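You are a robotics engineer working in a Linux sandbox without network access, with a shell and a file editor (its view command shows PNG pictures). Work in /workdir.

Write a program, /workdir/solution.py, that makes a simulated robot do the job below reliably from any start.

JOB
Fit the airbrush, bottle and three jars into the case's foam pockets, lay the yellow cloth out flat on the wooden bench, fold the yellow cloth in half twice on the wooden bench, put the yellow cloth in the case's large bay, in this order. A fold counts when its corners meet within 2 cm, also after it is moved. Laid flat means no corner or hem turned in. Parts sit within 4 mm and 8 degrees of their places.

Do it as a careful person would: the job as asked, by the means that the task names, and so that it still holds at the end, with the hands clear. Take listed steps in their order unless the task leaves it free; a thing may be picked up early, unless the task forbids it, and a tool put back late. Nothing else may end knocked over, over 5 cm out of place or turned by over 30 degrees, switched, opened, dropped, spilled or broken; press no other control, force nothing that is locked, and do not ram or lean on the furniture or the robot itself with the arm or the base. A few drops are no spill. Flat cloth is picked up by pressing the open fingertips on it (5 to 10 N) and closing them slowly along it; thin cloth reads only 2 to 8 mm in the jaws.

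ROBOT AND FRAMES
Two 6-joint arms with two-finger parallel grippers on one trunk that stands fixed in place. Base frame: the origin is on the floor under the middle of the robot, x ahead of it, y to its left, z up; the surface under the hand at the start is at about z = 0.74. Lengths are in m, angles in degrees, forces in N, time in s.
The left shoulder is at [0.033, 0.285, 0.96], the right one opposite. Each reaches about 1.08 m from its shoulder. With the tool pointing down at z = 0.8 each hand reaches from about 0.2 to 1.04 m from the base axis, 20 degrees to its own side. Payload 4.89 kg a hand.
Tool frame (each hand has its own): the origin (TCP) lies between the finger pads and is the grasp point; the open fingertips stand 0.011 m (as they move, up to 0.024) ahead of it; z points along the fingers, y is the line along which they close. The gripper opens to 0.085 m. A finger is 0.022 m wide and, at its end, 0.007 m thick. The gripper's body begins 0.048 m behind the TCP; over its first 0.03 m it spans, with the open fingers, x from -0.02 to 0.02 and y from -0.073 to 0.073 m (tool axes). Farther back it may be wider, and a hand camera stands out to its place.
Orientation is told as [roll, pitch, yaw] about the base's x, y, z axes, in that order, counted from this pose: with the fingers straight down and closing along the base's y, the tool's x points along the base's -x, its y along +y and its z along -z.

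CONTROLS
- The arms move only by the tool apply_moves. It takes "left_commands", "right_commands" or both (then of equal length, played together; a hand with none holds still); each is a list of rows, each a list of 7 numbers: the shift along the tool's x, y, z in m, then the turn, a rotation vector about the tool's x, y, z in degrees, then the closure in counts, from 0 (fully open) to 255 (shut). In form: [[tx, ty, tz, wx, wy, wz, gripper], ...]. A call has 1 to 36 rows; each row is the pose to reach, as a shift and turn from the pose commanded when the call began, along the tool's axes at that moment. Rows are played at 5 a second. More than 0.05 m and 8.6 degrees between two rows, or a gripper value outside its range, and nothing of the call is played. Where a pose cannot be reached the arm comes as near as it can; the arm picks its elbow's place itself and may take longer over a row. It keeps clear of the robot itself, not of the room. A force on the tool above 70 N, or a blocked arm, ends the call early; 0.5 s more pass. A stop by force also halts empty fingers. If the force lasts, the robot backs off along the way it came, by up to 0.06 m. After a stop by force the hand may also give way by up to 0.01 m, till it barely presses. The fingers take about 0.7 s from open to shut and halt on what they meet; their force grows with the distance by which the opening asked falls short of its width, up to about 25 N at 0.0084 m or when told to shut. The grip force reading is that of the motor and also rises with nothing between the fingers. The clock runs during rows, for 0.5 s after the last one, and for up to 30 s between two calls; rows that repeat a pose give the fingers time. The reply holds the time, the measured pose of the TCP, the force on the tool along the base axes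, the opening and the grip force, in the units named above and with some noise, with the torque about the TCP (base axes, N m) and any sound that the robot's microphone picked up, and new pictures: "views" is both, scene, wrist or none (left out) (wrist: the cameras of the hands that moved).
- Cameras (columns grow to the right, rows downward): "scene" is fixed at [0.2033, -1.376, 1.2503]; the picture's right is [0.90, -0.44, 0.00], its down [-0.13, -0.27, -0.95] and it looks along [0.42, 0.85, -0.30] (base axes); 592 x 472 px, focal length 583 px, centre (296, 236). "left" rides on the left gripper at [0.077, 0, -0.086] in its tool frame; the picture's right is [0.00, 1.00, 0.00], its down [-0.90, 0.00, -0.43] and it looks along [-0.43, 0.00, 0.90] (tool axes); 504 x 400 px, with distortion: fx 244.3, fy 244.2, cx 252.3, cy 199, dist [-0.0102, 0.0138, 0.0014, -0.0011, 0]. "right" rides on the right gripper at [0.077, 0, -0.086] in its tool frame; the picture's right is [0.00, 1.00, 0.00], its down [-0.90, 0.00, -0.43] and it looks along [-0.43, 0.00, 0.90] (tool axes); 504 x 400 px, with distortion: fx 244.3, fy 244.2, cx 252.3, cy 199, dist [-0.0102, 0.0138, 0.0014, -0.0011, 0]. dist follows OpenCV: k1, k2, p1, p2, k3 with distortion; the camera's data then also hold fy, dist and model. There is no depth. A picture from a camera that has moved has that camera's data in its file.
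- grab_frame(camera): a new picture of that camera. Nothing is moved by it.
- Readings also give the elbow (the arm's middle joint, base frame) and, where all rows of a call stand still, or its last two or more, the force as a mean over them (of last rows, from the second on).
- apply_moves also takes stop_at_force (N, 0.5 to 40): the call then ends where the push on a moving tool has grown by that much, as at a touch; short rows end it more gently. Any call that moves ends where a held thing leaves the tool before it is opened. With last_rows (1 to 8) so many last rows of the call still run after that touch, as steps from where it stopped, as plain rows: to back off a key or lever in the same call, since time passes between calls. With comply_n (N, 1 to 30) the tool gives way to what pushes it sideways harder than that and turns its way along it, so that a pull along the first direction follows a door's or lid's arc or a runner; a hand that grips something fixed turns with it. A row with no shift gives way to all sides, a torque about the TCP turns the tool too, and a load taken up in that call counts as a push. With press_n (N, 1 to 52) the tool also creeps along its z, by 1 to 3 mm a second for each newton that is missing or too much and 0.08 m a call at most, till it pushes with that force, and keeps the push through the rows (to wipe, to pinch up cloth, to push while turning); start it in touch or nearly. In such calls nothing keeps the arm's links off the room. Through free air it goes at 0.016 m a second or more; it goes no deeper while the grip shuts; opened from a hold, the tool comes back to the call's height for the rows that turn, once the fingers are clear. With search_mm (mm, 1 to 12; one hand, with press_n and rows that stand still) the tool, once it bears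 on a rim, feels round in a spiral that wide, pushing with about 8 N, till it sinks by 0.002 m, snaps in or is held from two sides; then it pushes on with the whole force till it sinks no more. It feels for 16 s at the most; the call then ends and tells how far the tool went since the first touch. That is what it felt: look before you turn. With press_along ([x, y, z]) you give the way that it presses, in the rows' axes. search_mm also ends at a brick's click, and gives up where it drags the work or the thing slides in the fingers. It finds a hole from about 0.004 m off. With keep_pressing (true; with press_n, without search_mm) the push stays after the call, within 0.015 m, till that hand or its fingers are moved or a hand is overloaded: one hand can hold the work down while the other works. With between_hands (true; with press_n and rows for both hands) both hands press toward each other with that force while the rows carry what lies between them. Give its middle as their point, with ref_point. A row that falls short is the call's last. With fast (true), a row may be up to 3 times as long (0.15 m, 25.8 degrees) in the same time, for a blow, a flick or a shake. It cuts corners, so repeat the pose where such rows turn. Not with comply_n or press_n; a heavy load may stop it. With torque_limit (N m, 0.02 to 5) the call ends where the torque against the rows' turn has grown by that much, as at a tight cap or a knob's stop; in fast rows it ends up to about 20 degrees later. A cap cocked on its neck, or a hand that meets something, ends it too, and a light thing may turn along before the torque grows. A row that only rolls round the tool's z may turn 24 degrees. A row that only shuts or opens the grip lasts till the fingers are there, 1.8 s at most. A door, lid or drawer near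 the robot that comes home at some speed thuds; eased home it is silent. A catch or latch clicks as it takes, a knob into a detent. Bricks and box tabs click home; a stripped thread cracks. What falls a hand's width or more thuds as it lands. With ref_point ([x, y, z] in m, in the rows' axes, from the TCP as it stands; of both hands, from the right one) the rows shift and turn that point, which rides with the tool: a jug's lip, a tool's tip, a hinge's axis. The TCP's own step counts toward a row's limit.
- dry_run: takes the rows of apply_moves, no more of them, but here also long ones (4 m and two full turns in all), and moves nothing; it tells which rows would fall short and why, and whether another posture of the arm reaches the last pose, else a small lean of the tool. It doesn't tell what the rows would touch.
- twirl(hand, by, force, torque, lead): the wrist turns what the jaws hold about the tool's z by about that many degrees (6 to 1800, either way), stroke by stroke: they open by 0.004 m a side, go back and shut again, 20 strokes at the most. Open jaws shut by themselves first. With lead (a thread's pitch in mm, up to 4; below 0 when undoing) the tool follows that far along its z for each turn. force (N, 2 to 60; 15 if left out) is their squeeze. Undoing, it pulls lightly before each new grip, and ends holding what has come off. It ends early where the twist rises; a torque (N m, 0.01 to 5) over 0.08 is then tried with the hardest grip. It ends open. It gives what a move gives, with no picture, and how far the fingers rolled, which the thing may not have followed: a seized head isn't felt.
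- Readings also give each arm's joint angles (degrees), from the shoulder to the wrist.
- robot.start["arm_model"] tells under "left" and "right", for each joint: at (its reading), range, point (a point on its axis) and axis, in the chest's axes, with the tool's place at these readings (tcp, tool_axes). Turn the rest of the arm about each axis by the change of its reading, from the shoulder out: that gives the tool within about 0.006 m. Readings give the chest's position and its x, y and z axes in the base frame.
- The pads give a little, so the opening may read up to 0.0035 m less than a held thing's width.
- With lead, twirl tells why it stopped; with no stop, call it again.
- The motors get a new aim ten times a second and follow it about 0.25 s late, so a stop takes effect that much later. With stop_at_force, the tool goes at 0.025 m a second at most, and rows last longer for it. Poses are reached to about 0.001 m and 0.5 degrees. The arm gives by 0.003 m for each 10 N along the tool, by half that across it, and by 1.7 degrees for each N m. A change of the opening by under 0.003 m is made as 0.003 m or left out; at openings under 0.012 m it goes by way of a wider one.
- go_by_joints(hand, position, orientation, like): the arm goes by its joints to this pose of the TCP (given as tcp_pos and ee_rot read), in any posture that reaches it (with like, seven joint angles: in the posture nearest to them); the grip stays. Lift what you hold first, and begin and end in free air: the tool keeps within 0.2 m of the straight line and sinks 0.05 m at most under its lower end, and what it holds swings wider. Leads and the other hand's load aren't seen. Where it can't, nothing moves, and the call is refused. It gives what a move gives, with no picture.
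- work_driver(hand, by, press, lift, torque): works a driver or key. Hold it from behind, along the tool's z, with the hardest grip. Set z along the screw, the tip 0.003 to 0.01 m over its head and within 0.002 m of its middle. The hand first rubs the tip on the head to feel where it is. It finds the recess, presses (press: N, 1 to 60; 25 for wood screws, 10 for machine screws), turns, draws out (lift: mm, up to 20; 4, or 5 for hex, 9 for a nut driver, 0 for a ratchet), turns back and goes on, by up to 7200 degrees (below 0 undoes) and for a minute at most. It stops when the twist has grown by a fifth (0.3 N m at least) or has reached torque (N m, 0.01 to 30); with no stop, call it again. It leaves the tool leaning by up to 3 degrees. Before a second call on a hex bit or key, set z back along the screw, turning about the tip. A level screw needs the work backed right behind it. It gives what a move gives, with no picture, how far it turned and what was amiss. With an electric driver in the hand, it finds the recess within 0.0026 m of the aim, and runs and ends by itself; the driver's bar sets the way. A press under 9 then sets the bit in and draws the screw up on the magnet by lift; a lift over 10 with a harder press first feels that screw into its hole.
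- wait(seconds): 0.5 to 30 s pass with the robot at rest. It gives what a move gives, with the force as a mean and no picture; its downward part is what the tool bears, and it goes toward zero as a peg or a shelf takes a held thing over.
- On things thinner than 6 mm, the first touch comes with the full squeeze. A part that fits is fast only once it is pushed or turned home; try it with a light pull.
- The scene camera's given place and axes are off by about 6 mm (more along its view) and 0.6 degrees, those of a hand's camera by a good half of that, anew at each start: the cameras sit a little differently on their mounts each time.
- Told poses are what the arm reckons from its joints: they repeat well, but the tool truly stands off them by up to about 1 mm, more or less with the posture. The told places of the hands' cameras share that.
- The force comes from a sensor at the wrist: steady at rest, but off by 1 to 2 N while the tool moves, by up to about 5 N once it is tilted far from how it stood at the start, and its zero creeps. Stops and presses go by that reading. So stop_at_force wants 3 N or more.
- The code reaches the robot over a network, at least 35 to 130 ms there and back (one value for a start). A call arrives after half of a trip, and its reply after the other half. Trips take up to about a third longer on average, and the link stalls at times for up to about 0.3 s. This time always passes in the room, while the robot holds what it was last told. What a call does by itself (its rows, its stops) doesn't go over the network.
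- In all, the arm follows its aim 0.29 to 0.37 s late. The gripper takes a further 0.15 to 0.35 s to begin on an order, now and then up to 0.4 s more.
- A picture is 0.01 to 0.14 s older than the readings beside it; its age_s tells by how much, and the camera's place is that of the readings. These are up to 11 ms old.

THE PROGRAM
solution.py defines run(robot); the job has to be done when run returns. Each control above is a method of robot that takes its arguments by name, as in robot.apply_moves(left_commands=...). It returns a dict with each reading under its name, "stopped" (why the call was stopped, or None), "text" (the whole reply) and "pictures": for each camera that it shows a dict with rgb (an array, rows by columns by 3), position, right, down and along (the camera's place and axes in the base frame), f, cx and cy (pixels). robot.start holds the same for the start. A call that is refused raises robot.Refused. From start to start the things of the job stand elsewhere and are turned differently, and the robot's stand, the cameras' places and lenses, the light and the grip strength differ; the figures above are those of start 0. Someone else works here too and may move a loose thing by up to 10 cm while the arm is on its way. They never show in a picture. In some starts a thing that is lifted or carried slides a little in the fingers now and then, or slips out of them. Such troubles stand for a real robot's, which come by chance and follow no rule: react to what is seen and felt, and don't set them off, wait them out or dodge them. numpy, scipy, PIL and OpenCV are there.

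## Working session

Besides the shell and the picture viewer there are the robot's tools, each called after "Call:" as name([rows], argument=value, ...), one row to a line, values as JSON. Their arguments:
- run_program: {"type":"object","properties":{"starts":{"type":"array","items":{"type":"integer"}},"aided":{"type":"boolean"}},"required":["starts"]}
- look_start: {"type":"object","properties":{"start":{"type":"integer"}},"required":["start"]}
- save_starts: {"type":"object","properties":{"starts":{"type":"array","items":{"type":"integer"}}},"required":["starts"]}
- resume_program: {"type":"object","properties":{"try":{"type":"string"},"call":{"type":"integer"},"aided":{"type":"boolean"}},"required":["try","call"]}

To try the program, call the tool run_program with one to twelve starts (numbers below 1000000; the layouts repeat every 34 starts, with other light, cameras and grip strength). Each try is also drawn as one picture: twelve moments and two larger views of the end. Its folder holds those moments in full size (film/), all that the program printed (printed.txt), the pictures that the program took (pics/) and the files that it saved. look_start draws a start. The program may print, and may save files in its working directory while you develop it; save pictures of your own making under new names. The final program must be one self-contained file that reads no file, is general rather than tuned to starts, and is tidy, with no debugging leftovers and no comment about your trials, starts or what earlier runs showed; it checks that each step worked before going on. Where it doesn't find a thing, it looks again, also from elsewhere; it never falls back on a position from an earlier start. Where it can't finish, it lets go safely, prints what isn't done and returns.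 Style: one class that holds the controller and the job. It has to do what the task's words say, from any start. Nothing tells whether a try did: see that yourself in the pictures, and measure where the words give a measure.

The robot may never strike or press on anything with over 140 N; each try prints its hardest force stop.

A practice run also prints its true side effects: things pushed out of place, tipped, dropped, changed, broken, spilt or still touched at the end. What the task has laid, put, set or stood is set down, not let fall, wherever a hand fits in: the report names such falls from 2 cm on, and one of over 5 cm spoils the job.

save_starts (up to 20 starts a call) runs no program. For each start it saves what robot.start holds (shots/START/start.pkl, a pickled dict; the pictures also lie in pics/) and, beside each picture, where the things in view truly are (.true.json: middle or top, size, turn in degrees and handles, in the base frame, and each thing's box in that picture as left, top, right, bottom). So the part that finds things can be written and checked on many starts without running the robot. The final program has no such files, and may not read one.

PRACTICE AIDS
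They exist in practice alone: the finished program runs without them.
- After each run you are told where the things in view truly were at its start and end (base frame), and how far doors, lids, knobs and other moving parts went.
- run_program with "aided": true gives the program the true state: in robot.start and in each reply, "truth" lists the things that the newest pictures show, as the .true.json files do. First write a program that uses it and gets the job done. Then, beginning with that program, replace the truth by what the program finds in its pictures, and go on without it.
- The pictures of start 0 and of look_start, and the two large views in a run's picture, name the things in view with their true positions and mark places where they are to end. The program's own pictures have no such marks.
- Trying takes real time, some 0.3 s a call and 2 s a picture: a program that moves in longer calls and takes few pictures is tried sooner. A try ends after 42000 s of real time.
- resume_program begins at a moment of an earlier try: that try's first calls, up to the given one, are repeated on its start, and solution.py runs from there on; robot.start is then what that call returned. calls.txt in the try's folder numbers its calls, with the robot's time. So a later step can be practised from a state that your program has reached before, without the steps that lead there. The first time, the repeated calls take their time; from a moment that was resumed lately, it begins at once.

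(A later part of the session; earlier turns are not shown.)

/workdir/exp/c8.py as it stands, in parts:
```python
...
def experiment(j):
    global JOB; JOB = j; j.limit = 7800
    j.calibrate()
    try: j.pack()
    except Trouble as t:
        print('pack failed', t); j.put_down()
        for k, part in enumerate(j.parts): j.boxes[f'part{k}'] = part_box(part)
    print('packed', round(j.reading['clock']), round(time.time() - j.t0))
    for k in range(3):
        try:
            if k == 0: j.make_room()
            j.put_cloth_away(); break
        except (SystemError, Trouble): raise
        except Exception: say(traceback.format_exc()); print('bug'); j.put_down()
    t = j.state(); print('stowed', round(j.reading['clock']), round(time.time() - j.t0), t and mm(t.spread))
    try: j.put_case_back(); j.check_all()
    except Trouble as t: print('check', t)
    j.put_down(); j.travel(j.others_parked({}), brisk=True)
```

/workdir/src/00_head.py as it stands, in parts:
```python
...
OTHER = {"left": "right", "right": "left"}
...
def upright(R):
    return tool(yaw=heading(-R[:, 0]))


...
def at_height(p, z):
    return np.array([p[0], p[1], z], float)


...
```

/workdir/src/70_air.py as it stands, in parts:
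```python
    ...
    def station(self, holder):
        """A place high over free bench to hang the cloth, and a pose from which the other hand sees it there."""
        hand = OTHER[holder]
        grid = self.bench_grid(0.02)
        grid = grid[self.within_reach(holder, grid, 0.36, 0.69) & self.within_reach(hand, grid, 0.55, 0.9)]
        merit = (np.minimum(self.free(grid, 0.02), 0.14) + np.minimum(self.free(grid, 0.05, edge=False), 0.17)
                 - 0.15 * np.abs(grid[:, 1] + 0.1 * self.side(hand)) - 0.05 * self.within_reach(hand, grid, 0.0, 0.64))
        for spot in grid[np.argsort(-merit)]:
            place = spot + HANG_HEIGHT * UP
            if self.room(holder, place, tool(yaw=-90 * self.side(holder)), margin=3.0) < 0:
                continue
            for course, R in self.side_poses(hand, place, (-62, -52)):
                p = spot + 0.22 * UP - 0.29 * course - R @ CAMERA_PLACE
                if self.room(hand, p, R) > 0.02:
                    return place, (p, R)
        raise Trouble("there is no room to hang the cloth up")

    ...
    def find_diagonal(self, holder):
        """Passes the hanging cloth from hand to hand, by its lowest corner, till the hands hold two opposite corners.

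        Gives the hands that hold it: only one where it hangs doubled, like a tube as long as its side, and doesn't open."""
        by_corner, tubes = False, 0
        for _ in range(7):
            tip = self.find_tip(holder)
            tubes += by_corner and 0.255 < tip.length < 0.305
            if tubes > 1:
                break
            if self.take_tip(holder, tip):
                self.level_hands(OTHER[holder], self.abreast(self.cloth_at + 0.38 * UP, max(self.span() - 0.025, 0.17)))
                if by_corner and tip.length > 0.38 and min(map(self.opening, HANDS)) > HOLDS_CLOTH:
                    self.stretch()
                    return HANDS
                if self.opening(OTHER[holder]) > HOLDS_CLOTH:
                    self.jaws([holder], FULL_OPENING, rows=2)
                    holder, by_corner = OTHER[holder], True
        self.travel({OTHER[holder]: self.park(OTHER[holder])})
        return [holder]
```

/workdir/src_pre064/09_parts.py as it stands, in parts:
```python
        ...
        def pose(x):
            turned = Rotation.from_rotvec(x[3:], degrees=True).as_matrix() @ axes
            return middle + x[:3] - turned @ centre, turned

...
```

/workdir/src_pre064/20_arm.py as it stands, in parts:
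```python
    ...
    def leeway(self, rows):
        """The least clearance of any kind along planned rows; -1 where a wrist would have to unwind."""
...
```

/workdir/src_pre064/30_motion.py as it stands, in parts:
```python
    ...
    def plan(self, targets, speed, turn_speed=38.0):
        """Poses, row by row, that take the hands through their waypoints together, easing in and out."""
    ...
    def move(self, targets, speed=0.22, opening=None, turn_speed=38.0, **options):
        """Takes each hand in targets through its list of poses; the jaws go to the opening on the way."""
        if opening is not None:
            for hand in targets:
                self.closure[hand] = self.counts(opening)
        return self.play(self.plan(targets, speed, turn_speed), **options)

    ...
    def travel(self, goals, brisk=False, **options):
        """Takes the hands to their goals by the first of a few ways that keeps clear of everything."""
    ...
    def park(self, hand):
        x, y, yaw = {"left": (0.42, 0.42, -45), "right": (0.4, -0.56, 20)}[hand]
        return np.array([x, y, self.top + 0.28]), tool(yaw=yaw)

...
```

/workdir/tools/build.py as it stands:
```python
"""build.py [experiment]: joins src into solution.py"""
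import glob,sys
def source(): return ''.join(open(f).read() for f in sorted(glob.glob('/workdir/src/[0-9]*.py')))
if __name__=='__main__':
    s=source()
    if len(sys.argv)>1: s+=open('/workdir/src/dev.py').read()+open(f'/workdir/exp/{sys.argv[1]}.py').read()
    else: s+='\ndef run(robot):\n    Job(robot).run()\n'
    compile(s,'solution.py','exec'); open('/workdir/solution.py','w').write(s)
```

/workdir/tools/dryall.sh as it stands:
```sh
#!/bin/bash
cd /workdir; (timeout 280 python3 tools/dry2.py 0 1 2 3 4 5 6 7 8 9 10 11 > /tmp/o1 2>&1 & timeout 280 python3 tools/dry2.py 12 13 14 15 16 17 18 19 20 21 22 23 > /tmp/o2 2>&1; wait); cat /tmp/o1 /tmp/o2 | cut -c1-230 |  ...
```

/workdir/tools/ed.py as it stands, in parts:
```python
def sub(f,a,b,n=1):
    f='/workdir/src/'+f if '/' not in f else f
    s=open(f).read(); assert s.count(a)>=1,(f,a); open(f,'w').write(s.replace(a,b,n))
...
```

```bash
cd /workdir; cat > /tmp/e3.py <<'E'
exec(open('/workdir/tools/ed.py').read())
sub('70_air.py','''        self.travel({OTHER[holder]: self.park(OTHER[holder])})
''','''        hand = OTHER[holder]
        p, R = self.pose(hand)
        ways = [{hand: [*via, self.park(hand)]} for via in ([], [(p, upright(R))], [(at_height(p, self.top + 0.28), upright(R))])]
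        self.move(max(ways, key=lambda way: self.leeway(self.plan(way, 0.22))))
''')
E
python3 /tmp/e3.py; (TUBE=1 T=60 timeout 400 python3 tools/dry2.py 2 8 6 7 10 11 > /tmp/o1 2>&1 & TUBE=1 T=60 timeout 400 python3 tools/dry2.py 21 18 19 20 23 1 > /tmp/o2 2>&1; wait); cat /tmp/o1 /tmp/o2 | sed -E 's/\|spre2.*(\[.*)$/ \1/' | cut -c1-250; cat src/50_pack.py | cut -c1-200
```

```text
2 485 cpu 15 open1:-10/-10 58|peell170|open2:0/0 63 []
8 536 cpu 16 Pb38|Pc115|open1:-10/-10 58|peell170|open2:0/0 62 [('move/take_tip/find_diagonal', -0.017), ('move/take_tip/find_diagonal', -0.017)]
6 482 cpu 15 open1:10/10 43|peell-170|open2:0/0 41 []
7 531 cpu 15 Pb38|Pc41|open1:-180/0 41|peell0|open2:-180/0 41 []
10 495 cpu 14 Pb38|open1:20/20 52|peell-160|open2:0/0 40 []
11 527 cpu 16 Pb38|Pc48|open1:-150/30 66|peell30|open2:-10/-10 41 []
21 546 cpu 16 Pb38|Pc130|open1:0/0 61|peell-180|open2:-10/-10 78 [('move/take_tip/find_diagonal', -0.017), ('move/take_tip/find_diagonal', -0.017)]
18 532 cpu 15 Pb38|Pc40|open1:10/10 44|peell-170|open2:-180/0 41 []
19 485 cpu 15 open1:-180/0 41|peell0|open2:-180/0 41 []
20 533 cpu 16 Pb38|Pc59|open1:-180/0 42|peell0|open2:-180/0 42 []
23 529 cpu 16 Pb38|Pc39|open1:20/20 41|peelr-160|open2:20/20 41 []
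1 541 cpu 16 Pb38|Pc117|open1:10/10 40|peell-170|open2:10/10 40 []
    # ------------------------------------------------------------------ packing the parts

    def place_of(self, index):
        return seated(index, self.case)

    def packed_parts(self):
        return [self.place_of(index) for index in self.packed]

    def note_packed(self, indices):
        """Notes which pockets are filled, and what stands up from them."""
        self.packed = set(indices)
        self.boxes = {name: box for name, box in self.boxes.items() if isinstance(name, str)}
        self.boxes.update({index: part_box(self.place_of(index)) for index in self.packed})

    def stands_empty(self, index, views):
        """Whether a pocket's orange floor shows."""
        place = self.place_of(index)
        floor = at_height(place.p, self.top + POCKET_FLOOR) + (np.linspace(-0.05, 0.05, 21)[:, None] * place.R[:, 0] if index == 0 else 0.007 * RING)
        shares = [sample(tinted(view, "orange") * view.seen, project(view, floor)).mean() for view in views]
        return max(shares) > 0.35

    def sits(self, part, index):
        """Whether a part is where one of the pockets would hold it."""
        place, axis = self.place_of(index), 0 if part.kind is AIRBRUSH else 2
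        off = middle_of(part) - middle_of(place)
        return (part.kind is place.kind and norm(off[:2]) < 0.0045 and -0.008 < off[2] < 0.006
                and degrees_between(part.R[:, axis], place.R[:, axis]) < 7)

    def misfit(self, index, views):
        """The part that lies on a pocket without sitting in it; or None."""
        place = self.place_of(index)
        if place.kind is AIRBRUSH:
            starts = [(place.p + 0.007 * UP, place.R @ turn(toward(way), 9)) for way in range(0, 360, 90)]
            fits = [refine_part(AIRBRUSH, views, *start) for start in [(place.p, place.R)] + starts]
            part = max(fits, key=lambda fit: fit.score + 0.04 * (fit is fits[0]))
            if part.score > 0.55:
                return None if self.sits(part, index) else self.grounded(part, views)
        near = lambda p: outside(part_box(place), p) < 0.04
        return next((part for part in self.loose_parts(views, near) if outside(part_box(part), place.p) < 0.015), None)

    def loose_parts(self, views, wanted):
        """The parts that the views show outside the pockets."""
        on_bench = lambda p: self.bench.near < p[0] < self.bench.far and self.bench.right < p[1] < self.bench.left + 0.02 and wanted(p)
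        on_foam = lambda p: outside(case_boxes(self.case)[1], p) < 0.02 and wanted(p)
        found = [Record(**{**vars(part), "kind": JAR}) for model, where, least in ((JAR_ON_FOAM, on_foam, 0.7), (JAR_ON_HEAD, on_bench, 0.6))
                 for part in find_parts(model, views, self.top, where) if part.score > least]
        found = distinct(found + [part for kind in KINDS for part in find_parts(kind, views, self.top, on_bench)])
        doubtful = lambda part: part.score < 0.7 and any(outside(part_box(other), middle_of(part)) < 0.008 for other in self.packed_parts())
        return [self.grounded(part, views) for part in found
                if not doubtful(part) and not any(self.sits(part, index) for index in range(len(PLACES)))]

    def ground(self, points, margin=0.0):
        """The height of what things rest on at the points."""
        under = [box for name, box in self.boxes.items() if name == "board"] + case_boxes(self.case)[:2]
        return np.max([np.where(outside(box, points) < margin, box.top, self.top) for box in under], axis=0)

    def grounded(self, part, views):
        """A part as it was found, put on what it rests on where it is about there; steady if it lies true on that."""
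        kind, p, R = part.kind, part.p, part.R
        flat = kind is AIRBRUSH or lying(part)
        feet = p + np.array([[-0.04, 0, 0], [0.02, 0, 0]]) @ R.T if kind is AIRBRUSH else middle_of(part)[None]
        ground, tilt = self.ground(feet).max(), degrees_between(R[:, 2], UP)
        over = middle_of(part)[2] - ground - (kind.radius if flat else kind.length / 2)
        steady = min(tilt, abs(tilt - 90)) < (20 if kind is AIRBRUSH else 8) and over < 0.005
        if steady:
            R = turn(UP, heading(R[:, 2])) @ turn([0, 1, 0], 90) if lying(part) else turn(UP, heading(R[:, 0]))
            p = middle_of(part) - over * UP - (kind is not AIRBRUSH) * kind.length / 2 * R[:, 2]
        return Record(**{**vars(part), "p": p, "R": R}, views=views, steady=steady and self.ground(feet, -0.004).min() == ground)

    def search_parts(self, round_number):
        """Looks for the loose parts all over the bench; later rounds also look from nearer by and into the case."""
        views = self.survey()
        if self.case is None:
            raise Trouble("the case isn't to be seen")
        self.note_packed(index for index in range(len(PLACES)) if not self.stands_empty(index, views))
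        if round_number:
            shift = 0.04 * (round_number % 3 - 1)
            views = self.sweep([(x + shift, left, left - 0.5) for x, left in itertools.product((0.36, 0.5, 0.64, 0.78), (0.5, 0.25))], 0.22)
        self.parts = self.loose_parts(views, lambda p: round_number > 0 or outside(self.boxes["case"], p) > 0)

    def inspect(self, point):
        """Looks closely at a place and notes the parts round it; gives those."""
        top = max([box.top for box in map(part_box, self.parts) if outside(box, point) < 0.02], default=self.top)
        views = self.close_up(point, max(top + 0.065, self.top + 0.13))
        found = self.loose_parts(views, lambda p: norm((p - point)[:2]) < 0.13)
        self.parts = distinct(found + [part for part in self.parts if norm((middle_of(part) - point)[:2]) > 0.05])
        return [part for part in found if any(part is kept for kept in self.parts)]

    def obstacles(self, but):
        """Boxes for all that fingers must keep off, but for one part."""
        parts = [part for part in self.parts if part is not but] + self.packed_parts()
        at_home = but.kind is AIRBRUSH and norm((but.p - self.place_of(0).p)[:2]) < 0.008
        return ([box for name, box in self.boxes.items() if name == "board"] + [part_box(part) for part in parts],
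                [] if at_home else case_boxes(self.case))

    def hand_room(self, hand, pose, opening, boxes):
        """Clearance of an arm and its fingers; height over a thing counts fourfold."""
        gap = min(self.room(hand, *pose, others=boxes), self.apart(self.others_parked({hand: pose})))
        points = pose[0] + finger_points(opening) @ pose[1].T
        return min(gap, 4 * (points[:, 2].min() - self.top),
                   *(np.maximum(outside(box, points), 4 * (points[:, 2] - box.top)).min() for box in boxes))

    def bare(self, points):
        """How far points are from anything but bare wood."""
        return sample(self.bench.bare, ((np.asarray(points) - self.bench.grid[0, 0])[..., 1::-1]) / MAP_STEP)

    def grips_on(self, part):
        """Ways to take a part, the best first: the hand, its pose, the part's pose with it, and the fingers' slant to the part."""
        kind, axis = part.kind, part.R[:, 2]
        if kind is AIRBRUSH:
            choices = [(part.R, 0, behind, flip, 0) for behind in (0.0048, 0.0025) for flip in (0, 180)]
        elif lying(part):
            R = turn(UP, heading(axis)) @ turn([0, 1, 0], degrees_between(axis, UP))
            choices = [(R @ turn(UP, roll), slant, kind.radius * share, flip, min(abs(slant - 45), 25) + 2 * abs(roll))
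                       for slant, share, flip, roll in itertools.product((45, 35, 55, 65, 90, 110), (0.5, 0.2), (0, 180), (0, 18, -18))]
            choices += [(R @ turn(UP, roll), 90, 0.003, flip, 80) for roll in (0, 15, -15, 30, -30) for flip in (90, -90) if kind is JAR]
        elif axis[2] < 0:
            choices = [(turn(UP, yaw) @ turn([0, 1, 0], 180), slant, kind.radius * share, flip, abs(slant - 135))
                       for yaw, slant, share, flip in itertools.product(range(0, 360, 30), (135, 150), (0.4, 0.1), (0, 180))]
        else:
            R = turn(np.cross(UP, axis), degrees_between(axis, UP)) if axis[2] < 0.99 else np.eye(3)
            choices = [(R @ turn(UP, yaw), 0, 0.0, 0, 0) for yaw in range(0, 360, 15)]
            choices += [(R @ turn(UP, yaw), 25, 0.002, flip, 60) for yaw in range(0, 360, 30) for flip in (0, 180)]
        boxes, found = sum(self.obstacles(part), []), []
        for hand, (R, slant, behind, flip, cost) in itertools.product(HANDS, choices):
            axes = R @ turn([0, 1, 0], -slant) @ tool(yaw=flip)
            width, place = (kind.length, kind.length / 2 * UP) if flip % 180 else (2 * kind.radius, kind.grip_at)
            grip = backed((part.p + part.R @ place, axes), finger_reach(width) - behind)
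            if self.room(hand, *grip) < -0.004:
                continue
            gap = min(self.hand_room(hand, backed(grip, back), width + 0.016, boxes) for back in (0, 0.035, 0.07))
            if gap > -0.004:
                roll = abs(self.posture(hand, *grip).joints[5])
                merit = min(gap, 0.009) + 0.6 * behind - 1e-4 * cost - 1e-5 * roll
                found.append((merit, Record(hand=hand, pose=grip, held=relative(grip, (part.p, R)), slant=slant, gap=gap, width=width)))
        found = [grip for _, grip in sorted(found, key=lambda entry: -entry[0])]
        return [grip for grip in found if grip.gap > 0.003] or found

    @staticmethod
    def tool_for(held, pose):
        """The tool's pose that puts what it holds at a pose."""
        R = pose[1] @ held[1].T
        return pose[0] - R @ held[0], R

    def carry_way(self, kind, start, end):
        """Waypoints that carry a part just clear of what lies between two poses."""
        line = np.linspace(start[0], end[0], 20)
        boxes = [*self.boxes.values(), *([self.heap] if self.heap else []), *map(part_box, self.parts + self.packed_parts())]
        tops = [box.top for box in boxes if outside(box, line).min() < max(0.07, 0.7 * kind.length) and outside(box, start[0]) > -0.1]
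        height = max(max(tops, default=self.top) + 0.015 + kind.hang, start[0][2] + 0.025, end[0][2] + 0.04)
        return [(at_height(p, height), R) for p, R in (start, end)]

    def can_carry(self, kind, hand, start, end):
        way = [start] + self.carry_way(kind, start, end)
        legs = self.between(hand, way[1], way[2])[0]
        rows = {hand: [legs(t) for t in np.linspace(0, 1, 12)], OTHER[hand]: [self.park(OTHER[hand])] * 12}
        return self.leeway(rows) > 0.004

    def pocket_for(self, part, grips):
        """A grip and an empty pocket that the part can go to straight away, with its turn there; or None."""
        kind = part.kind
        if lying(part) or not part.steady:
            return None
        yaws = (0,) if kind is AIRBRUSH else (0, 180, 20, -20, 160, -160)
        for grip, index, yaw in itertools.product(grips, range(len(PLACES)), yaws):
            if PLACES[index][0] is kind and index not in self.packed and not grip.slant:
                place = self.place_of(index)
                end = self.tool_for(grip.held, (place.p, place.R @ turn(UP, yaw)))
                if (self.hand_room(grip.hand, end, grip.width + 0.012, self.obstacles(part)[0]) > 0.004
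                        and self.room(grip.hand, *lifted(end, 0.12), margin=6.0) > 0.01 and self.can_carry(kind, grip.hand, grip.pose, end)):
                    return grip, index, yaw
        return None

    def spot_for(self, part, grips):
        """A grip, and the part's pose on bare wood that both hands reach: standing if it can be stood. Or None."""
        kind, grid = part.kind, self.bench_grid(0.02)
        grid = grid[self.within_reach("left", grid, 0.36, 0.86) & self.within_reach("right", grid, 0.36, 0.86)]
        boxes = sum(self.obstacles(part), [])
        for grip in [grip for grip in grips if grip.slant < 90][:5] + [grip for grip in grips if grip.slant >= 90][:5]:
            goals = []
            for yaw in range(0, 360, 30):
                R = turn(UP, yaw) @ turn([0, 1, 0], 90 * (grip.slant >= 90))
                height = kind.radius if kind is AIRBRUSH or grip.slant >= 90 else 0.0
                ends = np.array([-0.065, 0, 0.065])[:, None] * R[:, 0] if kind is AIRBRUSH else np.array([0, kind.length])[:, None] * R[:, 2]
                under = grid[:, None] + np.vstack([ends, -0.06 * (R @ grip.held[1].T)[:, 2]])
                gap = np.min([self.bare(under) + 0.02 * (np.arange(len(ends) + 1) == len(ends))] + [outside(box, under) for box in boxes], axis=(0, 2))
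                merit = np.minimum(gap, 0.075) - 0.03 * np.linalg.norm(grid[:, :2] - [0.55, 0], axis=1) - 0.02 * R[0, 2]
                goals += [(merit[k], (grid[k] + height * UP, R)) for k in np.argsort(-merit)[:24:2] if gap[k] > kind.radius + 0.012]
            for _, goal in sorted(goals, key=lambda entry: -entry[0])[:80]:
                end = self.tool_for(grip.held, goal)
                if (min(self.hand_room(grip.hand, backed(end, back), grip.width + 0.016, boxes) for back in (0, 0.05)) > 0.008
                        and self.can_carry(kind, grip.hand, grip.pose, end)):
                    return grip, goal
        return None

    def take(self, part, grip):
        """Closes the jaws on a part, if it is still where it was."""
        kind, hand, self.held_width = part.kind, grip.hand, grip.width
        self.come({hand: backed(grip.pose, 0.07)}, grip.width + 0.016 + np.clip(2 * grip.gap - 0.012, 0, 0.008))
        view = add_marks(self.look(hand))
        seen = refine_part(part.model, part.views + [view], part.p, part.R)
        if part_scores(part.model, [view], seen.p[None], seen.R)[0] < 0.3:
            raise Trouble(f"the {kind.name} has moved")
        p = grip.pose[0] + (middle_of(seen) - middle_of(part)) * [1, 1, 0]
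        if not self.go(hand, p, speed=0.025, stop_at_force=6) and norm(self.pose(hand)[0] - p) > 0.004:
            self.move({hand: [backed(self.pose(hand), 0.06)]}, speed=0.06)
            raise Trouble(f"the fingers met something on the way to the {kind.name}")
        self.jaws([hand], 0.0, rows=3)
        self.jaws([hand], 0.0)
        if not self.holds(hand):
            self.let_go(hand)
            raise Trouble(f"the jaws missed the {kind.name}")

    def holds(self, hand):
        return -0.007 < self.opening(hand) - self.held_width < 0.004

    def let_go(self, hand):
        self.jaws([hand], max(self.opening(hand), self.held_width) + 0.013, rows=3)
        self.rest()
        self.move({hand: [backed(self.pose(hand), 0.065)]}, speed=0.08)

    def bring(self, hand, kind, end):
        """Carries a held part till the tool is over a pose, and looks."""
        if not self.move({hand: self.carry_way(kind, self.pose(hand), end)}, speed=0.15, turn_speed=36) or not self.holds(hand):
            raise Trouble(f"the {kind.name} was lost on the way")
        return self.look(hand)

    def lower(self, hand, end):
        """Lowers the tool toward a pose, feeling its way over the last stretch; gives how far short it stopped."""
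        if self.move({hand: [(at_height(end[0], self.pose(hand)[0][2]), end[1]), lifted(end, 0.022)]}, speed=0.06, turn_speed=20):
            self.move({hand: [lifted(end, -0.006)]}, speed=0.01, stop_at_force=5)
        return self.pose(hand)[0][2] - end[0][2]

    def set_down(self, part, grip, goal):
        """Sets a held part down on bare wood; False where something is in the way there."""
        end = self.tool_for(grip.held, goal)
        view = self.bring(grip.hand, part.kind, end)
        held = Record(kind=part.kind, p=goal[0] + self.pose(grip.hand)[0] - end[0], R=goal[1])
        hide(view, [body + way for body in part_bodies(held) for way in (0.008 * RING[::6] - 0.005 * UP)])
        pixels = project(view, at_height(goal[0], self.top) + (part.kind.radius + 0.008) * RING)
        seen = sample(view.seen, pixels) > 0.99
        if (sample(tinted(view, "wood") ** 0.3, pixels)[seen] < 0.3).sum() > 4:
            return False
        if self.lower(grip.hand, end) > 0.015:
            return False
        self.let_go(grip.hand)
        self.parts.append(Record(kind=part.kind, p=goal[0], R=goal[1], score=1.0))
        return True

    def fit_in(self, part, grip, index, yaw):
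        """Puts a held part into a pocket; False where it doesn't go in."""
        hand, kind = grip.hand, part.kind
        end = lambda: self.tool_for(grip.held, (self.place_of(index).p, self.case[1] @ turn(UP, yaw)))
        for _ in range(2):
            view = self.bring(hand, kind, end())
            p, R = placed(self.pose(hand), grip.held)
            if not self.check_case([view], [Record(kind=kind, p=p, R=R)]):
                return False
            short = self.lower(hand, end())
            if 0.003 < short < 0.02 and self.holds(hand):
                self.play_pressing({hand: [self.pose(hand)] * 3}, 8, search_mm=4)
            if self.pose(hand)[0][2] - end()[0][2] < 0.005 or not self.holds(hand):
                self.let_go(hand)
                return True
        return False

    def check_pockets(self, indices):
        """Looks whether some pockets hold their parts as they should, and takes out a part that sits badly."""
        places = [self.place_of(index) for index in indices]
        views = [add_marks(view) for view in self.close_up(np.mean([place.p for place in places], axis=0), self.top + CLEAR_HEIGHT)]
        if not self.check_case(views):
            raise Trouble("the case has moved")
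        self.note_packed(self.packed - {index for index in indices if self.stands_empty(index, views)})
        for index in self.packed & set(indices):
            part = self.misfit(index, views)
            if part:
                self.note_packed(self.packed - {index})
                self.advance(part)
                return False
        return self.packed.issuperset(indices)

    def advance(self, part):
        """Takes a part one step on: into its pocket, or else to where it is better to be had. False if it is hemmed in."""
        grips = self.grips_on(part)
        plan = self.pocket_for(part, grips) or self.spot_for(part, grips)
        if not plan:
            return False
        grip, into_pocket = plan[0], len(plan) == 3
        self.take(part, grip)
        self.parts = [other for other in self.parts if other is not part]
        origin = self.pose(grip.hand)
        if not (self.fit_in if into_pocket else self.set_down)(part, *plan):
            self.bring(grip.hand, part.kind, origin)
            self.lower(grip.hand, origin)
            self.let_go(grip.hand)
            raise Trouble(f"the {part.kind.name} couldn't be put where it was to go")
        if into_pocket:
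            self.note_packed(self.packed | {plan[1]})
            self.check_pockets([plan[1]])
        return True

    def pack(self):
        """Fits all parts into their pockets."""
        searches, put_off, stale = 0, [], True
        for _ in range(PACK_STEPS):
            missing = [kind for index, (kind, _) in enumerate(PLACES) if index not in self.packed]
            due = [part for kind in missing for part in sorted(self.parts, key=lambda part: -part.score) if part.kind is kind]
            try:
                if stale or (missing and not due):
                    if searches > 4:
                        break
                    searches, stale = searches + 1, False
                    self.search_parts(searches - 1)
                elif not missing:
                    if self.check_pockets(range(len(PLACES))):
                        return
                else:
                    part = min(due, key=lambda part: sum(norm(middle_of(part) - p) < 0.03 for p in put_off) - (part.score == 1))
                    put_off.append(middle_of(part))
                    found = [new for new in self.inspect(put_off[-1]) if new.kind is part.kind and norm((middle_of(new) - put_off[-1])[:2]) < 0.05]
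                    if found and self.advance(found[0]):
                        searches, put_off = 0, []
                    stale = not found and part.score > 0.6
            except Trouble as trouble:
                print("trying again:", trouble)
                self.put_down()
                stale = True
        raise Trouble("not every part is in its pocket")
```

```bash
cd /workdir; sed -i 's/j.limit = 7800/j.limit = 9000/' exp/c8.py; bash tools/dryall.sh | grep -c 'apex' ; grep -h '!!' /tmp/o1 /tmp/o2; python3 tools/build.py c8; df -h /workdir | tail -1
```

```text
24
/dev/vda        252G  3.7G   78G   5% /
```

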